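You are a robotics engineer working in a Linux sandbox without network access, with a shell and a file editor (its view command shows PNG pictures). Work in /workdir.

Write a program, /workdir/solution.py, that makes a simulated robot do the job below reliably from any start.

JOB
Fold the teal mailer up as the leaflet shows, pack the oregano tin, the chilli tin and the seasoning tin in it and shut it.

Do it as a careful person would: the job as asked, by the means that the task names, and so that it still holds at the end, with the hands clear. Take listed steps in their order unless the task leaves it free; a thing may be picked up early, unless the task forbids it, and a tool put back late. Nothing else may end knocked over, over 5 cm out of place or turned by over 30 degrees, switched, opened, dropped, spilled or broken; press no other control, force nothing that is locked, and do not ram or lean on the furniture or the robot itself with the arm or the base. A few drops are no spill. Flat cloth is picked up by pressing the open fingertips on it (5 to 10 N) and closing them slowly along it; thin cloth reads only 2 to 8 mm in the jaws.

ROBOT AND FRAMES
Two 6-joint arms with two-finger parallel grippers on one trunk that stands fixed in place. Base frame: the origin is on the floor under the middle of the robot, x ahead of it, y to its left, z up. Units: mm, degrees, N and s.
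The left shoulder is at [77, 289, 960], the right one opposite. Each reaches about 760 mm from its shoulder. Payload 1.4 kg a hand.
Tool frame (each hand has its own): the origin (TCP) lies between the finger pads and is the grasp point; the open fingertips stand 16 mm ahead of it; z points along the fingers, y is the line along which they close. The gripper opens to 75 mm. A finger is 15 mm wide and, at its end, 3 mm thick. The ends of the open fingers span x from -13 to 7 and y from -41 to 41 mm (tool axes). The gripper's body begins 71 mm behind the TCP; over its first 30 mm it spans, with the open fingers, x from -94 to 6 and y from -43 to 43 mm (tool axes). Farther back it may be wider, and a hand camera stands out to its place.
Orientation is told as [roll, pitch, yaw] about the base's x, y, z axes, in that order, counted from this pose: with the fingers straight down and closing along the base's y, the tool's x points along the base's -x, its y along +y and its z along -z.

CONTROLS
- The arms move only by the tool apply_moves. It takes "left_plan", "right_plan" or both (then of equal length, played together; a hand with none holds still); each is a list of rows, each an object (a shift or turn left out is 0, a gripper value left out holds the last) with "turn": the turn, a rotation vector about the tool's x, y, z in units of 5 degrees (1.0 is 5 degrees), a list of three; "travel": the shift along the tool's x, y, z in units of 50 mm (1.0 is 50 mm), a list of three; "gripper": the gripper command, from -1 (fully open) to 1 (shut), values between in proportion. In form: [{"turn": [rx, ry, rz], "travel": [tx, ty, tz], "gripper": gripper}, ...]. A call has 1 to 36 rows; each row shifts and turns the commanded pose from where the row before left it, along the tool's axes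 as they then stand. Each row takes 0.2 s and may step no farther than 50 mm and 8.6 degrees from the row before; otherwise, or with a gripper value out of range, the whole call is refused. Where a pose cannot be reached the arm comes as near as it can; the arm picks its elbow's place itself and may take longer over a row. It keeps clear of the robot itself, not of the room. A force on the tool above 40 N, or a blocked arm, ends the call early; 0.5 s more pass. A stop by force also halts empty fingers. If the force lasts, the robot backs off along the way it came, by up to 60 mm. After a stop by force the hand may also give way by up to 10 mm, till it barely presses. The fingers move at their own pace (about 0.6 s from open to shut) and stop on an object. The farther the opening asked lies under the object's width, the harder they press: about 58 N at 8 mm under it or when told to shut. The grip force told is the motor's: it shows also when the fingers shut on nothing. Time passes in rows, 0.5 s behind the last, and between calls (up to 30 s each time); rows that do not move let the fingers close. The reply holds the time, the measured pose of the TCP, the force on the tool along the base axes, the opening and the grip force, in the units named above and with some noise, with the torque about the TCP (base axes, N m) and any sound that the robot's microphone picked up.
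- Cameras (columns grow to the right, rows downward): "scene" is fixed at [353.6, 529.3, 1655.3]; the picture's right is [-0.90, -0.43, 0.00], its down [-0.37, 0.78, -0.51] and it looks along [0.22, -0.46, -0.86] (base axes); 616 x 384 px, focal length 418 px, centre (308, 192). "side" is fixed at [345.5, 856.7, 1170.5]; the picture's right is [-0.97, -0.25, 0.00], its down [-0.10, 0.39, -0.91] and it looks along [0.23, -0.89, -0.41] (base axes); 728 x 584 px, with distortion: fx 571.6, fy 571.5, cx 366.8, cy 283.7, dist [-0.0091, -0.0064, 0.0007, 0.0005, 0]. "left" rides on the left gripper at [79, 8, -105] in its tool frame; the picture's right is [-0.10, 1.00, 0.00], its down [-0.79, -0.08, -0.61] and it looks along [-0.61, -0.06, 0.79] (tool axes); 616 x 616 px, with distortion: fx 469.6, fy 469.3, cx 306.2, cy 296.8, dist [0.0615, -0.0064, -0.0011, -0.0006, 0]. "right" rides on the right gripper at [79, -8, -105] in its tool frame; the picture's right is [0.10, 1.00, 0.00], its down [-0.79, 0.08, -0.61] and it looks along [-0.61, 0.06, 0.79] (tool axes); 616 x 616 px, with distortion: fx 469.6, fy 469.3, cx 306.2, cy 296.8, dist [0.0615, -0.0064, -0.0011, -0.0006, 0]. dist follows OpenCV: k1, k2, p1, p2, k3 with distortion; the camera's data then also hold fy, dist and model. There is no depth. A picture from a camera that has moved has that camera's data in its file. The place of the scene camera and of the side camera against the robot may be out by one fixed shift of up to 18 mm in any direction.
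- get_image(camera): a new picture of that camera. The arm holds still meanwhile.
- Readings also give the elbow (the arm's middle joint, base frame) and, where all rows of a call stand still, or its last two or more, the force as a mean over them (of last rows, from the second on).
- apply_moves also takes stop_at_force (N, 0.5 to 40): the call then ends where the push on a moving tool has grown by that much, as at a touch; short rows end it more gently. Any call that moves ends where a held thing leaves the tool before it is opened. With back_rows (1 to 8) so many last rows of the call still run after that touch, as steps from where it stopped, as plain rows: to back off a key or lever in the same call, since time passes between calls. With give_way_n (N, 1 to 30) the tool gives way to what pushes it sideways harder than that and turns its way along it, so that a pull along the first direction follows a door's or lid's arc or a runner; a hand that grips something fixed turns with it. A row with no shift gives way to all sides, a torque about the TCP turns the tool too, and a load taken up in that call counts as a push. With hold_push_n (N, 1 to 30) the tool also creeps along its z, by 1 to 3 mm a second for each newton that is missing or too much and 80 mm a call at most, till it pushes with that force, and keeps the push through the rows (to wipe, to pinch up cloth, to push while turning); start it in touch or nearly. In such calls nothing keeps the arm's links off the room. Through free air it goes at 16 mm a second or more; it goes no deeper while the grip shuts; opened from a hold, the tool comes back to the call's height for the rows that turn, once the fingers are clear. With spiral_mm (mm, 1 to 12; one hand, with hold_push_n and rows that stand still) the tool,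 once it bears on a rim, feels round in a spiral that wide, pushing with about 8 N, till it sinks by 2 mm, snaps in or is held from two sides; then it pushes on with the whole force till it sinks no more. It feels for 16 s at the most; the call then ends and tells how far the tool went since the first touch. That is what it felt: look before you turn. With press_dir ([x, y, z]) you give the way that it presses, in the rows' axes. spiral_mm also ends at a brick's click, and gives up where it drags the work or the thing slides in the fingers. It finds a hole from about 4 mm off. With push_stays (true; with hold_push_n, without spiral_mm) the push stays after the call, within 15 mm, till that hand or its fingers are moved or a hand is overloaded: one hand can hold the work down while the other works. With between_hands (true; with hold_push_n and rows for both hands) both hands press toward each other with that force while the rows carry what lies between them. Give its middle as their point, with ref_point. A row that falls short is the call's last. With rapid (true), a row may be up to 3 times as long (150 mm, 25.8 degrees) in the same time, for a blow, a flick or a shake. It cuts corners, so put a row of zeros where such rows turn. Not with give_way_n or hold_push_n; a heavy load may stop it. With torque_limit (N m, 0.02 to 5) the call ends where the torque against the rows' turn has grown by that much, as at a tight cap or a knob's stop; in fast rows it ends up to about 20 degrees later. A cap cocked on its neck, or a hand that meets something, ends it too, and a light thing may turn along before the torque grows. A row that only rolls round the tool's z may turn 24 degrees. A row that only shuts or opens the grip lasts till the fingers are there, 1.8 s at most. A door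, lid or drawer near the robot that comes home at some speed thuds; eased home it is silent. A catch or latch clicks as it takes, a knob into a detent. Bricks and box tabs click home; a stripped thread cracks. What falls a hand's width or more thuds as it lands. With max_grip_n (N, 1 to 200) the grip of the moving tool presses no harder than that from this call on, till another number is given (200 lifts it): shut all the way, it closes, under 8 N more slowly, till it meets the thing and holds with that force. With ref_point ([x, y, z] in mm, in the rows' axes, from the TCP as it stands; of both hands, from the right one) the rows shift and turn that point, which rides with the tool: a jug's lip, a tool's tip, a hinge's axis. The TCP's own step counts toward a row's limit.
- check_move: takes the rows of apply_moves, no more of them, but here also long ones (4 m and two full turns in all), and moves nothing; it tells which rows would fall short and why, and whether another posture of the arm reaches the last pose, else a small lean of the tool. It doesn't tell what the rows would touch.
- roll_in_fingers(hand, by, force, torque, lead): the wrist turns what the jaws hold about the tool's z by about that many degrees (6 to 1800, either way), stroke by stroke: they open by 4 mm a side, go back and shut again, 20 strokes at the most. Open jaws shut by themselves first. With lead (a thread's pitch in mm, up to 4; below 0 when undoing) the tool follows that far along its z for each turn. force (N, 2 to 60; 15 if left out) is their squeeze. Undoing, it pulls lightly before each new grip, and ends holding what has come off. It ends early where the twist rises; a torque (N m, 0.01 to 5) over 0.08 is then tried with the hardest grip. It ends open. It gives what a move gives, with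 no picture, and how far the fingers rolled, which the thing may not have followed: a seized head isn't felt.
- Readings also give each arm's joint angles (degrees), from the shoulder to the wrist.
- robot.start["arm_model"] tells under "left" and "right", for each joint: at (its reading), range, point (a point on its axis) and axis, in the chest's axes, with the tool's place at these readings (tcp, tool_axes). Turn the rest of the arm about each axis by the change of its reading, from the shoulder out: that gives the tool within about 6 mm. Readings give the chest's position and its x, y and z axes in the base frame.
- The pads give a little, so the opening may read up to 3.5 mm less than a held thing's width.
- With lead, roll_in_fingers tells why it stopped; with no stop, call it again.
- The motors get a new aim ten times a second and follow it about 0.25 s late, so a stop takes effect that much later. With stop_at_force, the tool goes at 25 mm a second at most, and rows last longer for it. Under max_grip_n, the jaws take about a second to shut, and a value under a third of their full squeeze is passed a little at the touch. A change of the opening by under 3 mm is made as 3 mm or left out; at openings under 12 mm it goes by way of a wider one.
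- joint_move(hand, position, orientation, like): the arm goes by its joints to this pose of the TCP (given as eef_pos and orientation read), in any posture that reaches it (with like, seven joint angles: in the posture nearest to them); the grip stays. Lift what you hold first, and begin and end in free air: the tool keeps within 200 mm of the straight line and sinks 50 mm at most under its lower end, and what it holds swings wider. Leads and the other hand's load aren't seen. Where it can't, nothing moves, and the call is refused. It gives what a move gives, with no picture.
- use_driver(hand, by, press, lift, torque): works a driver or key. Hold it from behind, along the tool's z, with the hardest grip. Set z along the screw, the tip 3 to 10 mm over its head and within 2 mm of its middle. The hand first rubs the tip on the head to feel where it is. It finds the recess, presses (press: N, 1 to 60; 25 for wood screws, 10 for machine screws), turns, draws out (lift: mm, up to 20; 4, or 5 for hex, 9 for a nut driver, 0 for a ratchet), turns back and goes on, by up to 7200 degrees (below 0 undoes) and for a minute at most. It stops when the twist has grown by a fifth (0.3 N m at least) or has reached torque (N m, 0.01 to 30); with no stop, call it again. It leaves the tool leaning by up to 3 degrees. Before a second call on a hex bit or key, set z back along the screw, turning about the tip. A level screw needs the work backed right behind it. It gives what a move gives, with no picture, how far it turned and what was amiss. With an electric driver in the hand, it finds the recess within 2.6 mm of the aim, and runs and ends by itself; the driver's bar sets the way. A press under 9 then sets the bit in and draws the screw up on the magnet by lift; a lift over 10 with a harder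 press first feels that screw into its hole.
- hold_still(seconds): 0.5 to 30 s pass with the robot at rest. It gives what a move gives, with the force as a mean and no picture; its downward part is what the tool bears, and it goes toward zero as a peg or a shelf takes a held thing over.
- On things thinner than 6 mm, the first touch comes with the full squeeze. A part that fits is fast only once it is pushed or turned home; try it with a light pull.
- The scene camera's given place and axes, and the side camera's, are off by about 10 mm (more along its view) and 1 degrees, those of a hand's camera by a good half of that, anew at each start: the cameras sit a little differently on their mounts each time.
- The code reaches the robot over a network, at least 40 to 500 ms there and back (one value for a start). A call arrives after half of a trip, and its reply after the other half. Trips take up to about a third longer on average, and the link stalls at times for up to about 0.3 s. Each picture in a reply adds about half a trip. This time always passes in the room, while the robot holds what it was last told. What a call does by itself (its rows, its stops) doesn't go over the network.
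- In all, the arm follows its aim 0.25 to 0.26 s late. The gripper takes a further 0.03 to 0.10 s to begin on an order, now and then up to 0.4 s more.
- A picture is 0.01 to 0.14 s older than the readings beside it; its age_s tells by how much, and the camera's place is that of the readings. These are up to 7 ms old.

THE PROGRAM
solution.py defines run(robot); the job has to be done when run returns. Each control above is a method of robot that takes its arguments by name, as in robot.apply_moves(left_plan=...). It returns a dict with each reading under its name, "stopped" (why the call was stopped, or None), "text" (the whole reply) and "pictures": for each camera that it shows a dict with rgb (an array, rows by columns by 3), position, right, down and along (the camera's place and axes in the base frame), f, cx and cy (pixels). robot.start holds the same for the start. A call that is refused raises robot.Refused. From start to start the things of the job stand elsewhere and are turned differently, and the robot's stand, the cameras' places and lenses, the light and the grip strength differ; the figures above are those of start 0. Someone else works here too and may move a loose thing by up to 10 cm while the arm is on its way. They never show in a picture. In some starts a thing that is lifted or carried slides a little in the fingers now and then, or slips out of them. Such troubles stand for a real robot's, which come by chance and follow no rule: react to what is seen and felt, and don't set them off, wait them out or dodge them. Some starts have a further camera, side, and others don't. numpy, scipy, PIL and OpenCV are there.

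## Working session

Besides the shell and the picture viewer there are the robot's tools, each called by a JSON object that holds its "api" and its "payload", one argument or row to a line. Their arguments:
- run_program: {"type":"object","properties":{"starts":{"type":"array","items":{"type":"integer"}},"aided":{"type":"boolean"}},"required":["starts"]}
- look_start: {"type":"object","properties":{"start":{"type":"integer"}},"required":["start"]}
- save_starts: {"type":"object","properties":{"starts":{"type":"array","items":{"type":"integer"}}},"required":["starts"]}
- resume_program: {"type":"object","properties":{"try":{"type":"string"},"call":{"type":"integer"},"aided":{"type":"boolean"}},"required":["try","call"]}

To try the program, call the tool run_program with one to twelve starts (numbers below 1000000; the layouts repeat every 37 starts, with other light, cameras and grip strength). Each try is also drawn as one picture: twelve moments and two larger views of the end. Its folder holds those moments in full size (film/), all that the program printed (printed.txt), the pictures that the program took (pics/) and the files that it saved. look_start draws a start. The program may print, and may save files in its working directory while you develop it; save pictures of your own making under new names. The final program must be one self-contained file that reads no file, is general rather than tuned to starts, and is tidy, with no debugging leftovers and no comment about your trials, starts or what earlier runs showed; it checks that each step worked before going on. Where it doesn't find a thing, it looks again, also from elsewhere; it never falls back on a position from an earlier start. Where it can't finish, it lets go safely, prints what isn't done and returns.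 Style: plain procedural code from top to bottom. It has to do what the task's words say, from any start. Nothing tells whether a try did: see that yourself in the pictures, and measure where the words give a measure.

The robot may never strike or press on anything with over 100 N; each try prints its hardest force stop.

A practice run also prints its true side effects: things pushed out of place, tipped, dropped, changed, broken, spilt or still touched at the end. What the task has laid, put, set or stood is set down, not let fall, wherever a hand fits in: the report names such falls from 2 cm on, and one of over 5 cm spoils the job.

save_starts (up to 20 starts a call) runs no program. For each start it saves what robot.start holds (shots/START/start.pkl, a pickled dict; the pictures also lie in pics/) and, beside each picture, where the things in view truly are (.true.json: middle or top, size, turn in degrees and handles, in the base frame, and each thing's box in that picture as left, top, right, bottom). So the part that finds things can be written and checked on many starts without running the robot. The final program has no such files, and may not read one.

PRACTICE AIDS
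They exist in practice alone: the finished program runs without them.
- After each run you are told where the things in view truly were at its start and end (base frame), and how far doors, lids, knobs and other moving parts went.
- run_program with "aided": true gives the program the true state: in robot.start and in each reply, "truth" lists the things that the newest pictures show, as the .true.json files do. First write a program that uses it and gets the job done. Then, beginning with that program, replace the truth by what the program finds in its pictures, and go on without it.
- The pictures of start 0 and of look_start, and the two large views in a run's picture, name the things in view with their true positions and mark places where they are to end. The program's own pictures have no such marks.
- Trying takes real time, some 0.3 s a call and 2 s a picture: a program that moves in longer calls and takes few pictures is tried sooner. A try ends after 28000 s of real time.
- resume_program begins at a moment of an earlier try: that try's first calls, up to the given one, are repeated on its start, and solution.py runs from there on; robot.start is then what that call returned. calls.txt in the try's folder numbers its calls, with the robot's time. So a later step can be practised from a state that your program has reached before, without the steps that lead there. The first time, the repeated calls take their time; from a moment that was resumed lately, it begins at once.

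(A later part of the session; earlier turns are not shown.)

```bash
cd /workdir; cat src/a_base.py; cat src/c_motion.py
```

```text
"""Folds a roll-end mailer from its flat blank, packs three tins into it and shuts it.

Lengths are in mm and angles in degrees.  The mailer's frame has its origin on the table under the middle of the
floor, X to the right side wall and Y to the lid.
"""
import re

import cv2
import numpy as np
from scipy.ndimage import map_coordinates
from scipy.optimize import least_squares
from scipy.spatial import cKDTree

HANDS = ('left', 'right')
SIDE = {'left': 1, 'right': -1}
OTHER = {'left': 'right', 'right': 'left'}
OPEN, SHUT = -1., 1.
S = {}


class GiveUp(Exception):
    """A step did not work and cannot be repeated."""


# ---------------------------------------------------------------- geometry

def A(*values):
    return np.array(values, float)


X, Y, Z = np.eye(3)


def unit(v):
    return np.array(v, float) / np.linalg.norm(v, axis=-1, keepdims=True)


def sin(angle):
    return np.sin(np.radians(angle))


def cos(angle):
    return np.cos(np.radians(angle))


def atan(y, x):
    return np.degrees(np.arctan2(y, x))


def wrap(angle):
    return (angle + 180) % 360 - 180


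def turn(vector):
    """The rotation matrix of a rotation vector."""
    return cv2.Rodrigues(np.radians(np.array(vector, float)))[0]


def turn_of(R):
    """The rotation vector of a rotation matrix."""
    axis = A(R[2, 1] - R[1, 2], R[0, 2] - R[2, 0], R[1, 0] - R[0, 1]) / 2
    size = np.linalg.norm(axis)
    return axis / max(size, 1e-12) * atan(size, (np.trace(R) - 1) / 2)


def Rx(angle):
    return turn([angle, 0, 0])


def Ry(angle):
    return turn([0, angle, 0])


def Rz(angle):
    return turn([0, 0, angle])


def tool_axes(fingers, camera):
    """The tool's axes with the fingers pointing one way and the camera as far as can be toward another."""
    z = unit(fingers)
    x = unit(camera - z * (camera * z).sum(-1, keepdims=True))
    return np.stack([x, np.cross(z, x), z], -1)


def lean(toward, angle):
    """Straight down, tipped by an angle toward a level direction."""
    return -Z * cos(angle) + unit(toward) * sin(angle)


# ---------------------------------------------------------------- the arms

JOINT_RANGE = np.array([[-148, 173], [-88, 118], [2, 175], [-88, 88], [2, 178], [-118, 118]], float)
FLANGE = np.array([[0., 0, 1], [0, 1, 0], [-1, 0, 0]])
WRIST_TO_TCP = A(44, 0, 166.3)
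TIP = A(.5, 0, 16)
STIFFNESS = A(80, 80, 80, 12, 15, 15)
MASSES = A(1.4, 1., .45, .4, .7)
# What may be off in an arm: its joints' zeros, gains and sag, its foot's shift and tilt, its camera's shift and tilt.
ERROR_MEAN = np.r_[np.zeros(12), 0, .04, .08, .5, .5, .1, np.zeros(12)]
ERROR_SIZE = np.r_[.4, .6, .6, 3, 2, 2, [.012] * 6, .01, .05, .1, .4, .6, .2, 25, 25, 15, .6, .8, 4, 9, 7, 9, .7, .7, .7]


def shoulder(hand):
    return A(60, 300 * SIDE[hand], 960)


def forward(hand, q):
    """The TCP's pose at these joint angles, and a point and the axis of each joint."""
    s = SIDE[hand]
    R = Rz(-s * q[0])
    points = [shoulder(hand), shoulder(hand) + 20 * R[:, 0]]
    for angle, link in ((q[1], (0, 0, 264)), (q[2] - 90, (245, 0, 60)), (q[3], (74, 0, 0))):
        R = R @ Ry(angle)
        points.append(points[-1] + R @ link)
    T = R @ Rz(s * (q[4] - 90)) @ Rx(-s * q[5]) @ FLANGE
    axes = [-s * Z, R[:, 1], R[:, 1], R[:, 1], s * R[:, 2], -s * T[:, 2]]
    return points[-1] + T @ WRIST_TO_TCP, T, np.array(points + points[-1:]), np.array(axes)


def inverse(hand, p, R):
    """The joint angles of TCP poses, and how far they stay from the arm's limits."""
    s = SIDE[hand]
    w, U = p - R @ WRIST_TO_TCP - shoulder(hand), R @ FLANGE.T
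    pan = atan(w[..., 1], w[..., 0])
    ahead = cos(pan) * U[..., 0, 0] + sin(pan) * U[..., 1, 0]
    across = cos(pan)[..., None] * U[..., 1, :] - sin(pan)[..., None] * U[..., 0, :]
    acos = lambda c: np.degrees(np.arccos(np.clip(c, -1, 1)))
    yaw, pitch, roll = 90 - acos(across[..., 0]), atan(-U[..., 2, 0], ahead), atan(-across[..., 2], across[..., 1])
    out, up = np.hypot(w[..., 0], w[..., 1]) - 20 - 74 * cos(pitch), w[..., 2] + 74 * sin(pitch)
    upper, fore, span = 264., np.hypot(245, 60), np.hypot(out, up)
    lift = atan(out, up) - acos((upper ** 2 + span ** 2 - fore ** 2) / (2 * upper * span))
    elbow = acos((span ** 2 - upper ** 2 - fore ** 2) / (2 * upper * fore)) + atan(60, 245)
    q = np.stack([-s * pan, lift, elbow, pitch - lift - elbow + 90, 90 + s * yaw, -s * roll], -1)
    low, high = JOINT_RANGE.T + S['error'][hand][:6]
    return q, np.minimum(np.minimum(q - low, high - q).min(-1), (upper + fore - span) / 2)


def posture(hand, p, R):
    """The joint angles of a TCP pose and the torques that gravity puts on the joints there."""
    q = inverse(hand, p, R)[0]
    _, T, points, axes = forward(hand, q)
    centres = np.array([(points[1] + points[2]) / 2, (points[2] + points[3]) / 2, points[3], points[4], points[4] + T @ (5, 0, 60)])
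    moments = [MASSES[k:] @ (centres[k:] - point) for k, point in zip((0, 0, 1, 2, 4, 4), points)]
    return q, np.cross(axes, moments)[:, 2] * 9.81e-3


def erring_pose(hand, q, torques, error):
    """Where an arm with these errors truly holds its TCP."""
    p, R = forward(hand, q + error[:6] + error[6:12] * (q - (30, 30, 100, 30, 90, 0)) - error[12:18] * torques)[:2]
    tilt = turn(error[21:24])
    return shoulder(hand) + error[18:21] + tilt @ (p - shoulder(hand)), tilt @ R


def true_pose(hand, p, R):
    """Where the TCP truly is when it reads p and R."""
    q, torques = posture(hand, p, R)
    p0, R0 = forward(hand, q)[:2]
    p1, R1 = erring_pose(hand, q, torques, S['error'][hand])
    return p + p1 - p0, R1 @ R0.T @ R


def reading_for(hand, p, R):
    """What the TCP has to read in order to be at p and R."""
    aim, axes = p, R
    for _ in range(3):
        got, got_axes = true_pose(hand, aim, axes)
        aim, axes = aim + p - got, R @ got_axes.T @ axes
    return aim, axes


def reading(hand, reply=None):
    reply = reply or S['reply']
    roll, pitch, yaw = reply[hand + '_orientation']
    return A(*reply[hand + '_eef_pos']), Rz(yaw) @ Ry(pitch) @ Rx(roll) @ np.diag([-1., 1, -1])


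# ---------------------------------------------------------------- moving

# Points of a hand, in the tool's frame: camera, gripper body and wrist.
HAND_POINTS = np.array([[104, -20, -105], [104, 20, -105], [79, 0, -85], [79, 0, -125], [-94, -45, -62], [-94, 45, -62],
                        [6, -58, -71], [6, 58, -71], [-80, 0, -170], [-8, 0, -170], [-44, 40, -170], [-44, -40, -170]], float)
# A finger's rim as x, thickness and z; and balls round the gripper's body, its motor and its camera as x, y, z and radius.
FINGER = [(0, 0, 14), (-4, 1, 0), (4, 4, -14), (-24, 4, -14), (4, 8, -38), (-43, 8, -38), (-68, 11, -54)]
HAND_BALLS = [(x, y, -77, 15) for x in (-81, -44, -7) for y in (-32, 0, 32)] + [(-44, 0, z, 33) for z in (-115, -155, -195)] \
    + [(20, 0, -130, 9), (50, 0, -125, 9), (89, 0, -118, 26)]


def mailer_frame(place=None):
    x, y, yaw = S['place'] if place is None else place
    return A(x, y, TABLE), Rz(yaw)


def in_room(point, axes, at=TIP, place=None):
    """The TCP pose that puts the tool's point 'at' on a point of the mailer's frame."""
    origin, F = mailer_frame(place)
    return origin + F @ (np.array(point, float) - axes @ at), F @ axes


def tip_now(hand, at=TIP, force=(0, 0, 0)):
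    """Where a point of the tool is now while it pushes with a force, and the tool's axes, in the mailer's frame."""
    origin, F = mailer_frame()
    p, R = bearing(hand, *true_pose(hand, *reading(hand)), -F @ force, at, False)
    return F.T @ (p + R @ at - origin), F.T @ R


def margin(hand, p, R):
    """How much room a TCP pose leaves to the arm's limits, the robot's body and the table; below 0 it is not to be had."""
    points = p[..., None, :] + HAND_POINTS @ np.swapaxes(R, -1, -2)
    tilt = turn(S['error'][hand][21:24])
    own = lambda point: shoulder(hand) + (point - shoulder(hand) - S['error'][hand][18:21]) @ tilt
    body = ((own(points) - (174, 0, 800))[..., ::2] * (.5, -.5)).max(-1)
    return np.minimum(inverse(hand, own(p), tilt.T @ R)[1], np.minimum(body, (points[..., 2] - TABLE - 5) * 2).min(-1))


def call(control, **arguments):
    """Uses one of the robot's controls, and notes what was heard meanwhile."""
    reply = getattr(S['robot'], control)(**arguments)
    S['heard'] += reply['text']
    if control != 'get_image':
        S['reply'] = reply
    return reply


def rows_along(start, aims):
    """The rows that take a hand from a pose through others, each with its grip."""
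    return [{'travel': (R0.T @ (p - p0) / 50).tolist(), 'turn': (turn_of(R0.T @ R) / 5).tolist(), **({} if grip is None else {'gripper': float(grip)})}
            for (p0, R0, *_), (p, R, grip) in zip([start] + aims, aims)]


def steps_between(start, end, step, swing):
    return max(np.linalg.norm(end[0] - start[0]) / step, np.linalg.norm(turn_of(start[1].T @ end[1])) / swing)


def move(plans, step=25., swing=6., **options):
    """Plays lists of (position, axes, grip[, rows]) in the room's frame, one list a hand, all in step; tells whether it got through.

    It goes on after a row that falls only a little short.
    """
    for hand, plan in plans.items():
        clear_the_way(hand, plan, 3)
    aims = {h: [S['aim'][h]] for h in plans}
    for k in range(max(map(len, plans.values()))):
        goals = {h: plan[min(k, len(plan) - 1)] for h, plan in plans.items()}
        ends = {h: reading_for(h, *goal[:2]) for h, goal in goals.items()}
        count = int(np.ceil(max(max(steps_between(aims[h][-1], ends[h], step, swing), *goals[h][3:], 1) for h in plans) - 1e-6))
        for h in plans:
            (p, R), (end, axes) = aims[h][-1][:2], ends[h]
            aims[h] += [(p + share * (end - p), R @ turn(share * turn_of(R.T @ axes)), goals[h][2]) for share in np.linspace(0, 1, count + 1)[1:]]
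    aims = {h: own[1:] for h, own in aims.items()}
    while any(aims.values()):
        left = max(map(len, aims.values()))
        size = int(np.ceil(left / np.ceil(left / 36)))
        reply = call('apply_moves', **{h + '_plan': rows_along(S['aim'][h], aims[h][:size]) for h in plans}, **options)
        short = {h: int(row) for h, row in re.findall(r'(left|right) hand out of reach.*?row (\d+)', reply['text']) if h in plans}
        size = min(short.values(), default=size)
        for h in plans:
            S['aim'][h] = reading(h) if reply['stopped'] or h in short else aims[h][size - 1][:2]
        if reply['stopped'] or any(steps_between(S['aim'][h], aims[h][size - 1], 45 - step, 8.5 - swing) > 1 for h in short):
            return False
        aims = {h: own[size:] for h, own in aims.items()}
    return True


def bearing(hand, p, R, force, at=TIP, motors=True, torque=(0, 0, 0)):
    """The pose to aim at so that the soft arm, held up at p and R, pushes with a force at a point of the tool."""
    q = inverse(hand, p, R)[0]
    p0, R0, points, axes = forward(hand, q)
    give = S['error'][hand][12:18].clip(0) + motors * np.degrees(1 / STIFFNESS)
    p1, R1 = forward(hand, q + (np.cross(axes, p0 + R0 @ at - points) @ force + axes @ torque) / 1000 * give)[:2]
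    return p + p1 - p0, R1 @ R0.T @ R


def step_to(point, axes, grip=None, rows=1, force=(0, 0, 0), at=TIP, torque=(0, 0, 0)):
    """A waypoint in the mailer's frame: where the tool's point 'at' goes, and the force it is to push with there."""
    return {'point': np.array(point, float), 'axes': axes, 'grip': grip, 'rows': rows, 'force': np.array(force, float), 'at': at, 'torque': torque}


def sweep(plans, **options):
    """Moves the hands through their waypoints, in step."""
    F = mailer_frame()[1]
    return move({h: [(*bearing(h, *in_room(w['point'], w['axes'], w['at']), F @ w['force'], w['at'], True, F @ w['torque']), w['grip'], w['rows'])
                     for w in plan] for h, plan in plans.items()}, **options)


def hover(hand, point, axes, grip=SHUT, at=TIP):
    """Brings a hand to where its work begins, in the mailer's frame."""
    fly(hand, *in_room(point, axes, at), grip)
    if np.linalg.norm(tip_now(hand, at)[0] - point) > 30:
        raise GiveUp('the %s hand does not get to the mailer' % hand)


def arm_balls(hand, p, R, width):
    """Centres and radii of balls that cover a hand, its forearm and the motor that stands out from its wrist, for TCP poses."""
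    local = np.array([(x, s * (width / 2 + thick), z, 3) for s in (-1, 1) for x, thick, z in FINGER] + HAND_BALLS)
    q = inverse(hand, p, R)[0][..., None]
    ahead, pitch = X * cos(q[..., 0, :]) - Y * sin(q[..., 0, :]) * SIDE[hand], q[..., 1:4, :].sum(-2) - 90
    elbow = shoulder(hand) + ahead * (20 + 264 * sin(q[..., 1, :])) + Z * 264 * cos(q[..., 1, :])
    wrist = p - R @ WRIST_TO_TCP
    motor = np.linspace(wrist, wrist + 64 * (ahead * sin(pitch) + Z * cos(pitch)), 3, axis=-2)[..., 1:, :]
    forearm = np.linspace(wrist - 74 * (ahead * cos(pitch) - Z * sin(pitch)), elbow, 5, axis=-2)
    return np.concatenate([p[..., None, :] + local[:, :3] @ np.swapaxes(R, -1, -2), forearm, motor], -2), np.r_[local[:, 3], [42] * 5, 33, 33]


def arm_gap(hand, p, R, width):
    """How far an arm stays, at TCP poses, from where the robot would stop it for the other arm."""
    other, (balls, radii) = OTHER[hand], arm_balls(hand, p, R, width)
    return np.min([(np.linalg.norm(balls - centre, axis=-1) - radii).min(-1) - radius - 25
                   for centre, radius in zip(*arm_balls(other, *true_pose(other, *reading(other)), S['reply'][other + '_width']))], 0)


def clearance(hand, p, R, width=None):
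    """How far an arm stays, at TCP poses, from the mailer, from other things, from the other arm and from its own limits."""
    width, (origin, F) = S['reply'][hand + '_width'] if width is None else width, mailer_frame()
    balls, radii = arm_balls(hand, p, R, width)
    card = cKDTree(np.concatenate([FACES[name] @ turned.T + shift for name, (turned, shift) in panel_poses(S['angles']).items()]))
    things = np.minimum(np.maximum(room_at(balls), balls[..., 2] - TABLE - 25), room_at(balls, np.inf))
    gaps = (np.minimum(card.query((balls - origin) @ F)[0], things) - radii).min(-1)
    return np.minimum(np.minimum(gaps, arm_gap(hand, p, R, width)), 2.5 * margin(hand, p, R))


def flight(hand, p, R, attempt):
    """Poses on a clear way to a pose: off the start, across with the wrist's joints turning evenly, and onto the goal."""
    p0, R0 = true_pose(hand, *S['aim'][hand])
    q0, q1 = inverse(hand, p0, R0)[0], inverse(hand, p, R)[0]
    count = int(max(np.linalg.norm(p - p0) / 25, abs(q1 - q0).max() / 6)) + 2
    turns = np.array([R0] * 6 + [forward(hand, q)[1] for q in np.linspace(q0, q1, count)[1:-1]] + [R] * 6)
    random = np.random.default_rng(0)
    for tries, size in ((1, 0), (150, 45), (300, 110))[attempt:]:
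        off, onto = random.normal(size=(2, tries, 3)) * size + size * Z
        ways = np.concatenate([np.linspace(p0 + 0 * off, p0 + off, 6, axis=1), np.linspace(p0 + off, p + onto, count, axis=1)[:, 1:-1],
                               np.linspace(p + onto, p + 0 * onto, 6, axis=1)], 1)
        clear = clearance(hand, ways, turns)
        gone = np.cumsum(np.linalg.norm(np.diff(ways, axis=1, prepend=ways[:, :1]), axis=-1), 1)
        wanted = np.minimum(np.minimum(clear[:, :1] + .15 * gone, clear[:, -1:] + .15 * (gone[:, -1:] - gone)) - 2, 18)
        lack = (wanted - clear).max(1).clip(0)
        best = np.argmin(lack + .01 * gone[:, -1])
        if lack[best] < 3:
            break
    LOG('   fly', hand, 'size', size, 'lack %.0f' % lack[best], 'ends', clear[best, [0, -1]], [f.function for f in __import__('inspect').stack()[2:5]]) if size or clear[best, -1] < 5 else 0
    return list(zip(ways[best], turns))[5:None if size else -5]


def clear_the_way(hand, poses, gap):
    """Parks the other hand if it has only been looking and is within a gap of these poses."""
    S['idle'].discard(hand)
    if OTHER[hand] in S['idle'] and arm_gap(hand, *(np.array([pose[k] for pose in poses]) for k in (0, 1)), 40).min() < gap:
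        park(OTHER[hand])


def fly(hand, p, R, grip=None):
    """Goes to a pose through free air, and once more by a wider way if the hand did not get there."""
    for attempt in range(3):
        clear_the_way(hand, [(p, R)], np.inf if attempt else 25)
        move({hand: [(*pose, grip) for pose in flight(hand, p, R, attempt)]}, step=40., swing=8.3)
        S['aim'][hand], aim = reading(hand), S['aim'][hand]
        there, axes = true_pose(hand, *reading(hand))
        if np.linalg.norm(there - p) < 12 and np.linalg.norm(turn_of(axes.T @ R)) < 4:
            S['aim'][hand] = aim
            return True
    return False


def park(hand, grip=None):
    """Takes a hand out of the way, to its own side."""
    return fly(hand, A(300, 40 + 440 * SIDE[hand], TABLE + 200), tool_axes(lean(X, 15), -X), grip)


# ---------------------------------------------------------------- looking

# How far the mailer's place and turn may be off after it was pushed about.
ASTRAY = 15., 6.


def snap(camera):
    """A new view: the picture, where its camera truly is, and how far that may be off."""
    pic = colours(dict(call('get_image', camera=camera)['pictures'][camera]))
    if camera not in HANDS:
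        return (pic, *camera_pose(pic), (15., 1.5))
    eye, axes = camera_pose(pic)
    pic['mount'] = S['mount'][camera]
    R = axes @ pic['mount'][1].T
    pic['reading'] = eye - R @ pic['mount'][0], R
    return hand_view(camera, pic)


def hand_view(hand, pic):
    return (pic, *mounted(pic, true_pose(hand, *pic['reading']), S['error'][hand]), (1., .25))


def mounted(pic, pose, error):
    """The pose of a hand's camera when the TCP has this pose."""
    p, R = pose
    return p + R @ (pic['mount'][0] + error[24:27]), R @ turn(error[27:30]) @ pic['mount'][1]


def fingertip_pixel(pics, error):
    """Where the end of the shut fingers stands out against the card, or None."""
    u, v = np.int32(pixels(pics[0], tip_in_camera(pics[0], error)))
    finger = np.mean([~pic['card'][v - 25:v + 30, u - 30:u + 31] for pic in pics], 0) > .7
    rows = np.flatnonzero(finger.sum(1) >= 4)
    if len(pics) < 5 or not len(rows) or not 3 < rows[0] < 45:
        return None
    return A(u - 30 + np.nonzero(finger[rows[0] + 1:rows[0] + 5])[1].mean(), v - 25 + rows[0] - .5)


def tip_in_camera(pic, error):
    eye, axes = mounted(pic, (np.zeros(3), np.eye(3)), error)
    return (A(4.8, 0, 15.5) - eye) @ axes


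def solve_arm(hand, shots):
    """The arm's errors that best explain where its camera was found in pictures of the blank, and what is left over."""
    pics = [pic for pic, _ in shots]
    postures = [posture(hand, *pic['reading']) for pic in pics]
    weights = [np.linalg.inv(np.linalg.cholesky(fit['cov'][3:, 3:] + np.diag([.5] * 3 + [.1] * 3) ** 2)) for _, fit in shots]
    tip = fingertip_pixel(pics, S['error'][hand])

    def residuals(error):
        parts = []
        for (pic, fit), (q, torques), weight in zip(shots, postures, weights):
            eye, axes = mounted(pic, erring_pose(hand, q, torques, error), error)
            parts.append(weight @ np.r_[fit['cameras'][0][0] - eye, turn_of(fit['cameras'][0][1] @ axes.T)])
        if tip is not None:
            parts.append(pixels(pics[0], tip_in_camera(pics[0], error)) - tip)
        return np.r_[np.concatenate(parts), (error - ERROR_MEAN) / ERROR_SIZE]

    result = least_squares(residuals, S['error'][hand], x_scale=ERROR_SIZE, loss='soft_l1', f_scale=2., max_nfev=8)
    return result.x, np.sqrt((result.fun[:6 * len(shots)].reshape(-1, 6) ** 2).mean(1))


def camera_from_blank(view, spread):
    """Fits a camera's pose to the flat blank at its known place; None if the picture does not bear that out."""
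    pic, eye, axes, _ = view
    best = fit_mailer([(pic, eye, axes, spread)], S['place'], {}, slack=(.01, .01), reaches=(30, 20, 12, 7, 4, 3))
    if best['good'] < .75 * best['seen']:
        _, x, y, yaw = match_blank([view], S['place'][:2], 70, S['place'][2] + np.arange(-10, 11, 2), 4.)
        back = Rz(S['place'][2] - yaw)
        moved = (pic, mailer_frame()[0] + back @ (eye - A(x, y, TABLE)), back @ axes, spread)
        best = max(best, fit_mailer([moved], S['place'], {}, slack=(.01, .01), reaches=(20, 12, 7, 4, 3, 3)), key=lambda f: f['score'])
    return best if best['good'] > max(60, .7 * best['seen']) else None


def viewpoints(hand, count=5000):
    """Random poses over the flat blank that the arm can take, and from which its camera sees much of the rim."""
    random, (origin, F) = np.random.default_rng(0), mailer_frame()
    p = origin + random.uniform((-170, -170, 65), (170, 170, 170), (count, 3))
    toward, slant, around = random.uniform((-180, 0, -110), (180, 45, 110), (count, 3)).T[..., None]
    around = around + atan(*(shoulder(hand) - origin)[1::-1])
    R = tool_axes(lean(X * cos(toward) + Y * sin(toward), slant), X * cos(around) + Y * sin(around))
    eye, sight = p + R @ (79, 0, -105), R @ (-.45, 0, .89)
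    spot = (eye + sight * (TABLE - eye[:, 2:]) / np.minimum(sight[:, 2:], -.01) - origin) @ F
    points = p[:, None] + HAND_POINTS @ np.swapaxes(R, 1, 2)
    sees = (sight[:, 2] < -.6) & (abs(spot[:, 0]) < 150) & (abs(spot[:, 1] - 65) < 135)
    free = (points[..., 0].max(1) < origin[0] + 190) & (points[..., 2].min(1) > TABLE + 60) & (margin(hand, p, R) > 12)
    return list(zip(p[sees & free], R[sees & free]))


def calibration_poses(hand, count):
    """A tour of viewpoints that are as unlike each other as the arm allows."""
    pool = [(p, R, inverse(hand, p, R)[0] * (2, 2, 1.5, 1, 1.3, .7)) for p, R in viewpoints(hand)]
    if len(pool) < count:
        raise GiveUp('the %s hand cannot look at the blank' % hand)
    chosen = [max(pool, key=lambda c: c[0][2] - 150 * (c[1] @ (-.45, 0, .89))[2])]
    while len(chosen) < count:
        chosen.append(max(pool, key=lambda c: min(np.linalg.norm(c[2] - d[2]) for d in chosen)))
    tour = [chosen.pop(0)]
    while chosen:
        tour.append(chosen.pop(int(np.argmin([np.linalg.norm(c[2] - tour[-1][2]) for c in chosen]))))
    return [pose[:2] for pose in tour]


def calibrate(hand, count=12):
    """Learns how the arm and its camera are off by looking at the flat blank from many sides; tells whether the pictures agree."""
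    shots, S['error'][hand] = [], ERROR_MEAN.copy()
    for pose in calibration_poses(hand, count):
        fly(hand, *pose, SHUT)
        view = snap(hand)
        fit = camera_from_blank(view, (25., 5.) if len(shots) < 3 else (12., 4.))
        if fit:
            shots.append((view[0], fit))
            S['error'][hand], misfit = solve_arm(hand, shots)
    LOG('cal', hand, len(shots), shots and misfit.round(1), [f['good'] for _, f in shots], '\n', np.array2string(S['error'][hand], precision=2))
    if len(shots) < .7 * count or (misfit > 2.5).sum() > 2:
        return False
    S['error'][hand] = solve_arm(hand, [shot for shot, off in zip(shots, misfit) if off <= 2.5])[0]
    S['pictures'][hand] = [pic for pic, _ in shots]
    return True


def begin(robot):
    S.clear()
    S.update(robot=robot, reply=robot.start, heard='', idle=set(), angles={}, tins={}, pictures={}, slips={h: [] for h in HANDS},
             error={h: ERROR_MEAN.copy() for h in HANDS}, aim={h: reading(h, robot.start) for h in HANDS}, mount={})
    for hand in HANDS:
        if hand in robot.start.get('pictures', {}):
            (p, R), (eye, axes) = reading(hand), camera_pose(robot.start['pictures'][hand])
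            S['mount'][hand] = R.T @ (eye - p), R.T @ axes


def best_fit(views, place, guesses, free, slack):
    """The fit to edges and outline that comes out best, starting from each guess."""
    fits = []
    for guess in guesses:
        matched = match_outline(views, place, guess, free)
        for angles in (guess, matched) if strain(matched, guess, free) else [guess]:
            fit = fit_mailer(views, place, angles, free, slack)
            fit['mismatch'] = mismatch(views, fit['place'], fit['angles'])
            fit['score'] -= .1 * fit['mismatch'] + strain(fit['angles'], guess, free)
            fit['fine'] = fit['good'] > max(25, .55 * fit['seen']) and fit['mismatch'] < 700 * len(views)
            fits.append(fit)
    return max(fits, key=lambda f: f['score'])


def believe(views, free, guesses, slack):
    """Corrects the mailer's place and the free creases by these views; tells whether they showed those most in doubt."""
    guesses = [{**S['angles'], **guess} for guess in guesses]
    fit = best_fit(views, S['place'], guesses, free, slack)
    if not fit['fine']:
        fit = best_fit(views, S['place'], [fit['angles']], {**dict.fromkeys(list(PANELS)[1:], 3.), **free}, slack)
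    if (slack == ASTRAY or not fit['fine']) and 'holder' not in S:
        fit = max(fit, *(best_fit(views, match_place(views, S['place'], guess), [guess], free, ASTRAY) for guess in guesses), key=lambda f: f['score'])
    SEEN(views, fit, guesses, free, slack)
    if not fit['fine']:
        return False
    if 'holder' in S:
        (holder, point, axes, force), (old, F), (new, G) = S['holder'], mailer_frame(), mailer_frame(fit['place'])
        S['holder'] = holder, G.T @ (old + F @ point - new), G.T @ F @ axes, force
    S['place'], S['angles'] = fit['place'], fit['angles']
    return all(fit['doubt'][name] < .75 * size for name, size in free.items() if size >= 8)


def look(hand, free={}, guesses=({},), slack=(4., 1.5)):
    """Looks at the mailer from where the hand is."""
    return believe([snap(hand)], free, guesses, slack)


def inspect(hand, target, sight, free={}, guesses=({},), slack=(4., 1.5), distance=350., above=True):
    """Looks at a point of the mailer along a direction, for creases also from above, and from elsewhere if that does not tell."""
    views, pairs = [], bool(free) and above
    asides = (-3 * Z - .5 * Y, .6 * Y, -Z + .5 * Y, -.5 * Y) if above else (.3 * Y, .25 * Z, -.25 * Y)
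    for attempt, aside in enumerate((0 * Z, *asides)):
        origin, F = mailer_frame()
        survey(hand, origin + F @ target, F @ (unit(sight) + aside), distance + 15 * attempt)
        views = views[-1:] * pairs + [snap(hand)]
        if len(views) > pairs and believe(views, free, guesses, slack):
            return views[-1]
    raise GiveUp('the mailer does not look as it should')


def survey(hand, target, sight, distance=340., grip=SHUT):
    """Brings a hand's camera to look at a point of the room, as nearly along a direction as the arms allow."""
    random = np.random.default_rng(0)
    sights = unit(unit(sight) + random.normal(0, .22, (3000, 3)))
    R = tool_axes(sights, random.normal(size=(3000, 3))) @ Ry(24)
    p = target - distance * random.uniform(.85, 1.15, (3000, 1)) * sights - R @ (79, 0, -105)
    turning = abs(inverse(hand, p, R)[0] - inverse(hand, *reading(hand))[0]).max(1)
    best = np.argmax(.5 * np.minimum(clearance(hand, p, R), 30) + 25 * sights @ unit(sight) - .015 * turning)
    fly(hand, p[best], R[best], grip)
    S['idle'].add(hand)


def opening(width):
    """The gripper's command for an opening."""
    return np.clip(1 - width / 37.5, OPEN, SHUT)


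def fingertip(axes, width, toward):
    """The end of the finger that lies farther toward a direction, in the tool's frame."""
    return TIP + A(0, (width / 2 + 1) * np.sign(axes[:, 1] @ toward), 0)


def hold(hand, w, force=18):
    """Presses the mailer on the table with the shut fingertips."""
    point, axes = w['point'], w['axes']
    hover(hand, point + 60 * Z, axes)
    sweep({hand: [step_to(point + 8 * Z, axes), step_to(point, axes, rows=2), step_to(point, axes, rows=4, force=-force * Z)]})
    S['holder'] = hand, point, axes, force


def braced(hand, plan, **options):
    """Moves one hand through its waypoints while the hand that holds the mailer pushes back against it."""
    def against(w):
        _, point, axes, press = S['holder']
        force = -.7 * w['force'] * (1, 1, 0)
        return step_to(point, axes, force=force - press * Z, torque=np.cross(w['point'] - point, force) * (0, 0, 'rest' in S))

    return sweep({hand: plan, **({OTHER[hand]: [against(w) for w in plan]} if 'holder' in S else {})}, **options)


def given(point):
    """How far a point of the mailer has gone along with the fingers that grip it."""
    if 'rest' not in S:
        return np.zeros(3)
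    (p0, R0), (p1, R1), F = S['rest'], reading(S['holder'][0]), mailer_frame()[1]
    return 1.3 * (F.T @ (p1 - p0) + np.cross(F.T @ np.radians(turn_of(R1 @ R0.T)), point - S['holder'][1]))


def let_go(height=90):
    """Lifts the hand that holds the mailer."""
    hand, point, axes, _ = S.pop('holder')
    sweep({hand: [step_to(point + 4 * Z, axes, rows=4), step_to(point + height * Z, axes)]})
```

```bash
cd /workdir; cat src/e_fold.py; cat src/i_job.py
```

```text
# ---------------------------------------------------------------- folding

def on(name, angles, x, y, off=0.):
    """Where a point of a panel is, 'off' above its outer face, when the creases have these angles."""
    R, t = panel_poses({**S['angles'], **angles})[name]
    return R @ A(x, y, off - CARD / 2) + t


def inward(name, angles):
    """The direction in which a panel's inner face looks."""
    return panel_poses({**S['angles'], **angles})[name][0][:, 2]


def bending(goal, count):
    """Even steps from the creases' present angles to those of a goal."""
    return [{crease: S['angles'].get(crease, 0.) * (1 - share) + angle * share for crease, angle in goal.items()}
            for share in np.linspace(0, 1, count + 1)]


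def sprung(goal):
    """Guesses of where creases have come to rest that were to be bent to a goal."""
    return [{}] + [{crease: keep * (angle - 12 * np.sign(angle)) for crease, angle in goal.items()} for keep in (.2, .4, .55, .7)]


def chain(back, lid, tuck):
    return {'back': back, 'lid': lid, 'tuck': tuck}


def prising_path(goal, force):
    """The way of an open finger that lifts the tuck flap by its edge: from under it or, where it lies flat, by friction."""
    edge = on('tuck', {}, -35, 292)
    depth = 0 if edge[2] < 4 else min(edge[2] - 1, 16)
    start, down, force = (edge, -1.5 * Z * (edge[2] < 12), 2.5) if depth else (edge * (1, 1, 0), -5 * Z, force)

    def step(point, rows, push=(0, 0, 0), tilt=0.):
        axes = Rx(-45 if depth else -min(10 + tilt, 50)) @ tool_axes(lean(X, 28), -X)
        return step_to(point - depth * (Y + Z), axes, opening(32), rows, push, fingertip(axes, 32, Y) + 5 * X)

    path = [step(start + (0, depth + 11, z), rows, push) for z, rows, push in ((45, 1, 0 * Z), (8, 1, 0 * Z), (0, 4, down))] + [step(start, 8, down - force * Y)]
    stages = bending(goal, 8)
    for angles in stages + ([sprung(goal)[3]] if depth else stages[6:1:-2]):
        point, tilt = on('tuck', angles, -35, 292) + start - edge, sum(angles.values())
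        path.append(step(point, 2, Rx(tilt) @ (0, -force, tilt / 30), tilt))
    return path + [step(point, 4, tilt=tilt), step(point + (2 * depth + 25) * Y, 3, tilt=tilt)]


def prise():
    """Lifts the lid with its tuck flap off the table, until it stays so high that a hand can go under it."""
    goal = chain(19, 18, 5)
    for attempt in range(8):
        w = prising_path(goal, 0)[0]
        hover('left', w['point'], w['axes'], w['grip'], w['at'])
        look('left', chain(6., 6., 4.), sprung(goal) + [chain(0, 0, 0)], (6., 2.))
        gap = on('tuck', {}, -35, 292)[2]
        LOG('prise', attempt, 'gap %.1f' % gap, truth_line())
        if gap > 30:
            return
        goal = chain(19, 18, 5) if gap < 4 else chain(30 + attempt, 27 + attempt, 4)
        braced('left', prising_path(goal, 8 + attempt % 3))
    raise GiveUp('the lid does not lift off the table')


def lever_lid(x=-40, slew=35):
    """Goes under the raised tuck flap and swings the lid up on a taut path, which bends the back wall more than the lid."""
    axes = lambda angle: Rz(slew) @ tool_axes(lean(-Y, angle), -X)
    edge, goal = on('tuck', {}, x, 292), chain(80, 36, 3)
    ahead = Rz(slew) @ -Y
    depth = min(edge[2] - 9, 42)
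    tip = edge + depth * (ahead - Z) - 3 * Z
    behind = tip - (depth + 25) * ahead
    hover('left', behind + 50 * Z, axes(42))
    plan = [step_to(behind, axes(50)), step_to(tip, axes(50), rows=3)]
    for share, angles in zip(np.linspace(0, 1, 8), bending(goal, 7)):
        normal, along = inward('tuck', angles), unit(on('tuck', angles, x, 292) - on('tuck', angles, x, 240))
        slope = atan(along[2], along[1])
        point = on('tuck', angles, tip[0], 292 - 1.3 * depth, -3) if slope > 50 else on('tuck', angles, x, 292) + tip - edge
        plan.append(step_to(point, axes(np.interp(slope, (30, 80), (50, 35))), rows=3, force=(1 + share) * (normal + .6 * along)))
    back = [step_to(w['point'] - 8 * unit(w['force']), w['axes'], rows=2) for w in plan[:3:-1]]
    return plan + back, goal


def swing(hand, path, most, shift=0 * Z):
    """Pushes a flap through waypoints, correcting force and aim by how the fingertip keeps up; gives the aim's last shift."""
    extra = 0.
    for w in path:
        expected, normal = np.linalg.norm(w['force']), unit(w['force'])
        force = np.clip(expected + extra, 0, most)
        braced(hand, [{**w, 'point': w['point'] + shift, 'force': force * normal}])
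        miss = w['point'] + given(w['point']) - tip_now(hand, w['at'], force * normal)[0]
        extra = force - expected + np.clip(.18 * miss @ normal, -.9, .9)
        shift = np.clip(shift + np.clip(.5 * (miss - miss @ normal * normal), -2.5, 2.5), -9, 9)
        LOG('   aim', w['point'], 'f %.1f lag %.1f' % (force, miss @ normal), miss)
    return shift


def wall_path(name, x, angles, load=1.):
    """The way of a fingertip on the outer face of the front or back wall."""
    sign, reach = (1, 110) if name == 'back' else (-1, 106)
    return [step_to(np.maximum(on(name, {name: angle}, x, sign * reach, -2), (-999, -999, 4)),
                    tool_axes(lean(-sign * Y, np.interp(angle, (50, 80, 110, 135, 155), (52, 42, 50, 50, 33))), -X), rows=2,
                    force=load * (2.3 + angle / 21 + .4 * max(angle - 132, 0)) * inward(name, {name: angle})) for angle in angles]


def overfold(hand, name, x, start, end=155, most=24):
    """Folds the front or back wall far over and holds it there, so that it springs back to upright."""
    if name == 'back' or start > 25:
        braced(hand, wall_path(name, x, [start - 20], 0))
    swing(hand, wall_path(name, x, np.r_[np.arange(start, 128, 11), np.linspace(133, end, 6)]), most)
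    call('hold_still', seconds=12)
    way = wall_path(name, x, np.linspace(end, 70, 6), 0)
    braced(hand, way + [step_to(way[-1]['point'] * (1, 2.1, .8), way[-1]['axes'])])


def tip_back(hand):
    """Tips the mailer onto its back edge by pressing on the standing lid, until the other hand sees its front in the air."""
    axes, start = TIPPING, dict(S['angles'])
    point = lambda swung: on('tuck', {**start, 'floor': swung}, -35, 268, 5)
    hover(hand, point(-10) + 50 * Z, axes)
    sweep({hand: [step_to(point(-10), axes)]})
    swung, more, place = 0, 3 * np.clip((start['back'] - 59) // 3, 3, 7), S['place']
    for _ in range(3):
        sweep({hand: [step_to(point(angle), axes, rows=2) for angle in np.arange(swung, swung + more + 1, 3)]})
        swung += more
        if S['angles'].get('floor', 0) > 3:
            break
        guesses = [{'floor': tilt, 'back': start['back'] - swung + tilt} for tilt in np.arange(0, swung, 4.)]
        look(OTHER[hand], {'floor': 3., 'back': 5., 'lid': 3.}, guesses)
        more, S['place'] = 6, S['place'] if apart(S['place'], place) < 15 else place
        if S['angles'].get('floor', 0) > 7:
            break
    return [step_to(point(angle), axes, rows=2) for angle in np.arange(swung, -11, -5)] + [step_to(point(-10) + 50 * Z, axes)]


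TIPPING = tool_axes(lean(A(1, .2, 0), 25), -X)
HOLD_RIGHT, HOLD_LEFT = step_to((-30, -22, 2), tool_axes(lean(A(.45, .9, 0), 37), -X)), step_to((-35, 10, 2), tool_axes(lean(-Y, 8), -X))
BEHIND = step_to((-70, 205, 16), Rz(25) @ tool_axes(lean(-Y, 55), -X))
BEFORE = [step_to((-30, y, z), tool_axes(lean(Y, 50), -X), rows=rows) for y, z, rows in ((-165, 30, 1), (-150, 5, 1), (-108, 5, 3))]


def wall_plans():
    """The farthest waypoints of both hands in raising the back and the front wall."""
    left = prising_path(chain(30, 27, 4), 0)[::4]
    left += [step_to(point, Rz(35) @ tool_axes(lean(-Y, rake), -X)) for point, rake in (((-52, 325, 3), 50), ((-25, 230, 110), 45), ((-25, 10, 190), 35))]
    left += [step_to((-35, y, z), TIPPING) for y, z in ((100, 250), (205, 150))]
    return {'left': left + [HOLD_LEFT, BEHIND] + wall_path('back', -45, (35, 90, 150)),
            'right': [HOLD_RIGHT, {**HOLD_RIGHT, 'point': HOLD_RIGHT['point'] - 25 * X}] + BEFORE + wall_path('front', -30, (20, 90, 150))}


def raise_back_wall():
    """Lifts the lid off the table, then goes behind the back wall and folds it up."""
    free = chain(6., 8., 4.)
    park('left')
    hold('right', HOLD_RIGHT)
    for attempt in range(6):
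        if S['angles'].get('back', 0) > 74:
            return let_go(30)
        if S['angles'].get('back', 0) < 24:
            prise()
            plan, goal = lever_lid()
            braced('left', plan)
            S['angles'].update(sprung(goal)[3])
            inspect('left', A(0, 130, 60), A(.6, -.1, -.8), free, sprung(goal) + [dict.fromkeys(goal, 3)])
            continue
        hover('left', BEHIND['point'], BEHIND['axes'])
        start = dict(S['angles'])
        overfold('left', 'back', -45, start['back'], 152.5 + attempt)
        S['angles'].update({'back': 82, 'lid': -10, 'back ear L': -10, 'back ear R': -10})
        inspect('left', A(0, 70, 80), A(.6, .25, -.75), {**free, 'back ear L': 5., 'back ear R': 5.},
                [{'back': back, 'lid': lid} for back in (65, 82) for lid in (-25, -5, 15)] + [start, {'back': 90, 'lid': -20, 'back ear L': -35, 'back ear R': -35}])
    raise GiveUp('the back wall does not stand')


def raise_front_wall():
    """Tips the mailer back, puts a finger under the front wall and folds it up."""
    for attempt in range(5):
        start = S['angles'].get('front', 0)
        if start > 70:
            return
        hover('right', BEFORE[0]['point'], BEFORE[0]['axes'])
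        if start < 25:
            way_back = tip_back('left')
            sweep({'right': BEFORE[1:]})
            sweep({'left': way_back})
            S['angles']['floor'] = 0
        hold('left', HOLD_LEFT)
        overfold('right', 'front', -30, max(start, 20), 153.5 + attempt)
        let_go()
        park('right')
        S['angles'].update({'front': 82, 'front ear L': -6, 'front ear R': -6})
        inspect('left', A(0, 0, 40), A(.35, .1, -.9), {'front': 6., 'back': 4., 'lid': 4., 'front ear L': 5., 'front ear R': 5.},
                [{'front': angle} for angle in (0, 25, 50, 70, 85)] + [{'front': 90, 'front ear L': -32, 'front ear R': -32}], (8., 3.))
    raise GiveUp('the front wall does not stand')


# ---------------------------------------------------------------- the job

def build_right_side():
    take_hold('left', 'front', ('left', 'upright'))
    build_side('right')


def build_left_side():
    take_hold('right', 'side', ('left', 'upright'))
    build_side('left')


def square_right_wing():
    if 'holder' not in S:
        park('right')
        look_lid('left', {})
    take_hold('left', 'side', ('right', 'side'))
    square_wing('right')


def square_left_wing():
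    take_hold('right', 'side', ('left', 'side'))
    square_wing('left')


def withdraw():
    """Puts back a tin that is held, lets go of the mailer and takes both hands out of the way."""
    if holds_tin():
        p, R = S['taken']
        fly('right', p + 30 * Z, R)
        move({'right': [(p, R, None, 6), (p, R, opening(64), 5), (p + 40 * Z, R, None)]})
    if 'holder' in S:
        park(OTHER[S['holder'][0]], opening(30))
        drop_wall() if 'rest' in S else let_go()
    for hand in sorted(HANDS, key=lambda hand: -reading(hand)[0][2]):
        park(hand, opening(30))


def find_mailer():
    """Finds the mailer and all its creases anew."""
    inspect('left', A(0, 20, 50), Rz(-S['place'][2]) @ A(.3, -.1, -1), dict.fromkeys(list(PANELS)[1:], 6.), slack=ASTRAY, distance=400.)


STEPS = (('finding the blank and the tins', get_bearings),
         ('laying the blank out', lay_out),
         ('raising the back wall', raise_back_wall),
         ('raising the front wall', raise_front_wall),
         ('rolling the right side wall over its ears', build_right_side),
         ('rolling the left side wall over its ears', build_left_side),
         ('packing the tins', pack),
         ('folding in the right wing of the lid', square_right_wing),
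         ('folding in the left wing of the lid', square_left_wing),
         ('bending the tuck flap', bend_tuck),
         ('shutting the lid', shut_lid))


def run(robot):
    begin(robot)
    done, setbacks, lost = 0, 0, False
    done = RESUME(robot)
    while done < len(STEPS) and setbacks < 4:
        try:
            LOG('=====', NAMES[done])
            if lost:
                find_mailer()
            STEPS[done][1]()
            STEP_DONE(done)
            done, lost = done + 1, False
        except (GiveUp, robot.Refused) as trouble:
            print('Setback in %s: %s.' % (STEPS[done][0], trouble))
            LOG('FAILED', NAMES[done], repr(trouble), '|', truth_line())
            setbacks, lost = setbacks + 1, done > 0
            withdraw()
    if done < len(STEPS):
        print('Not done: %s.' % ', '.join(what for what, _ in STEPS[done:]))
    else:
        print('The mailer is folded, packed and shut.')
    SHOW_TRUTH()
```

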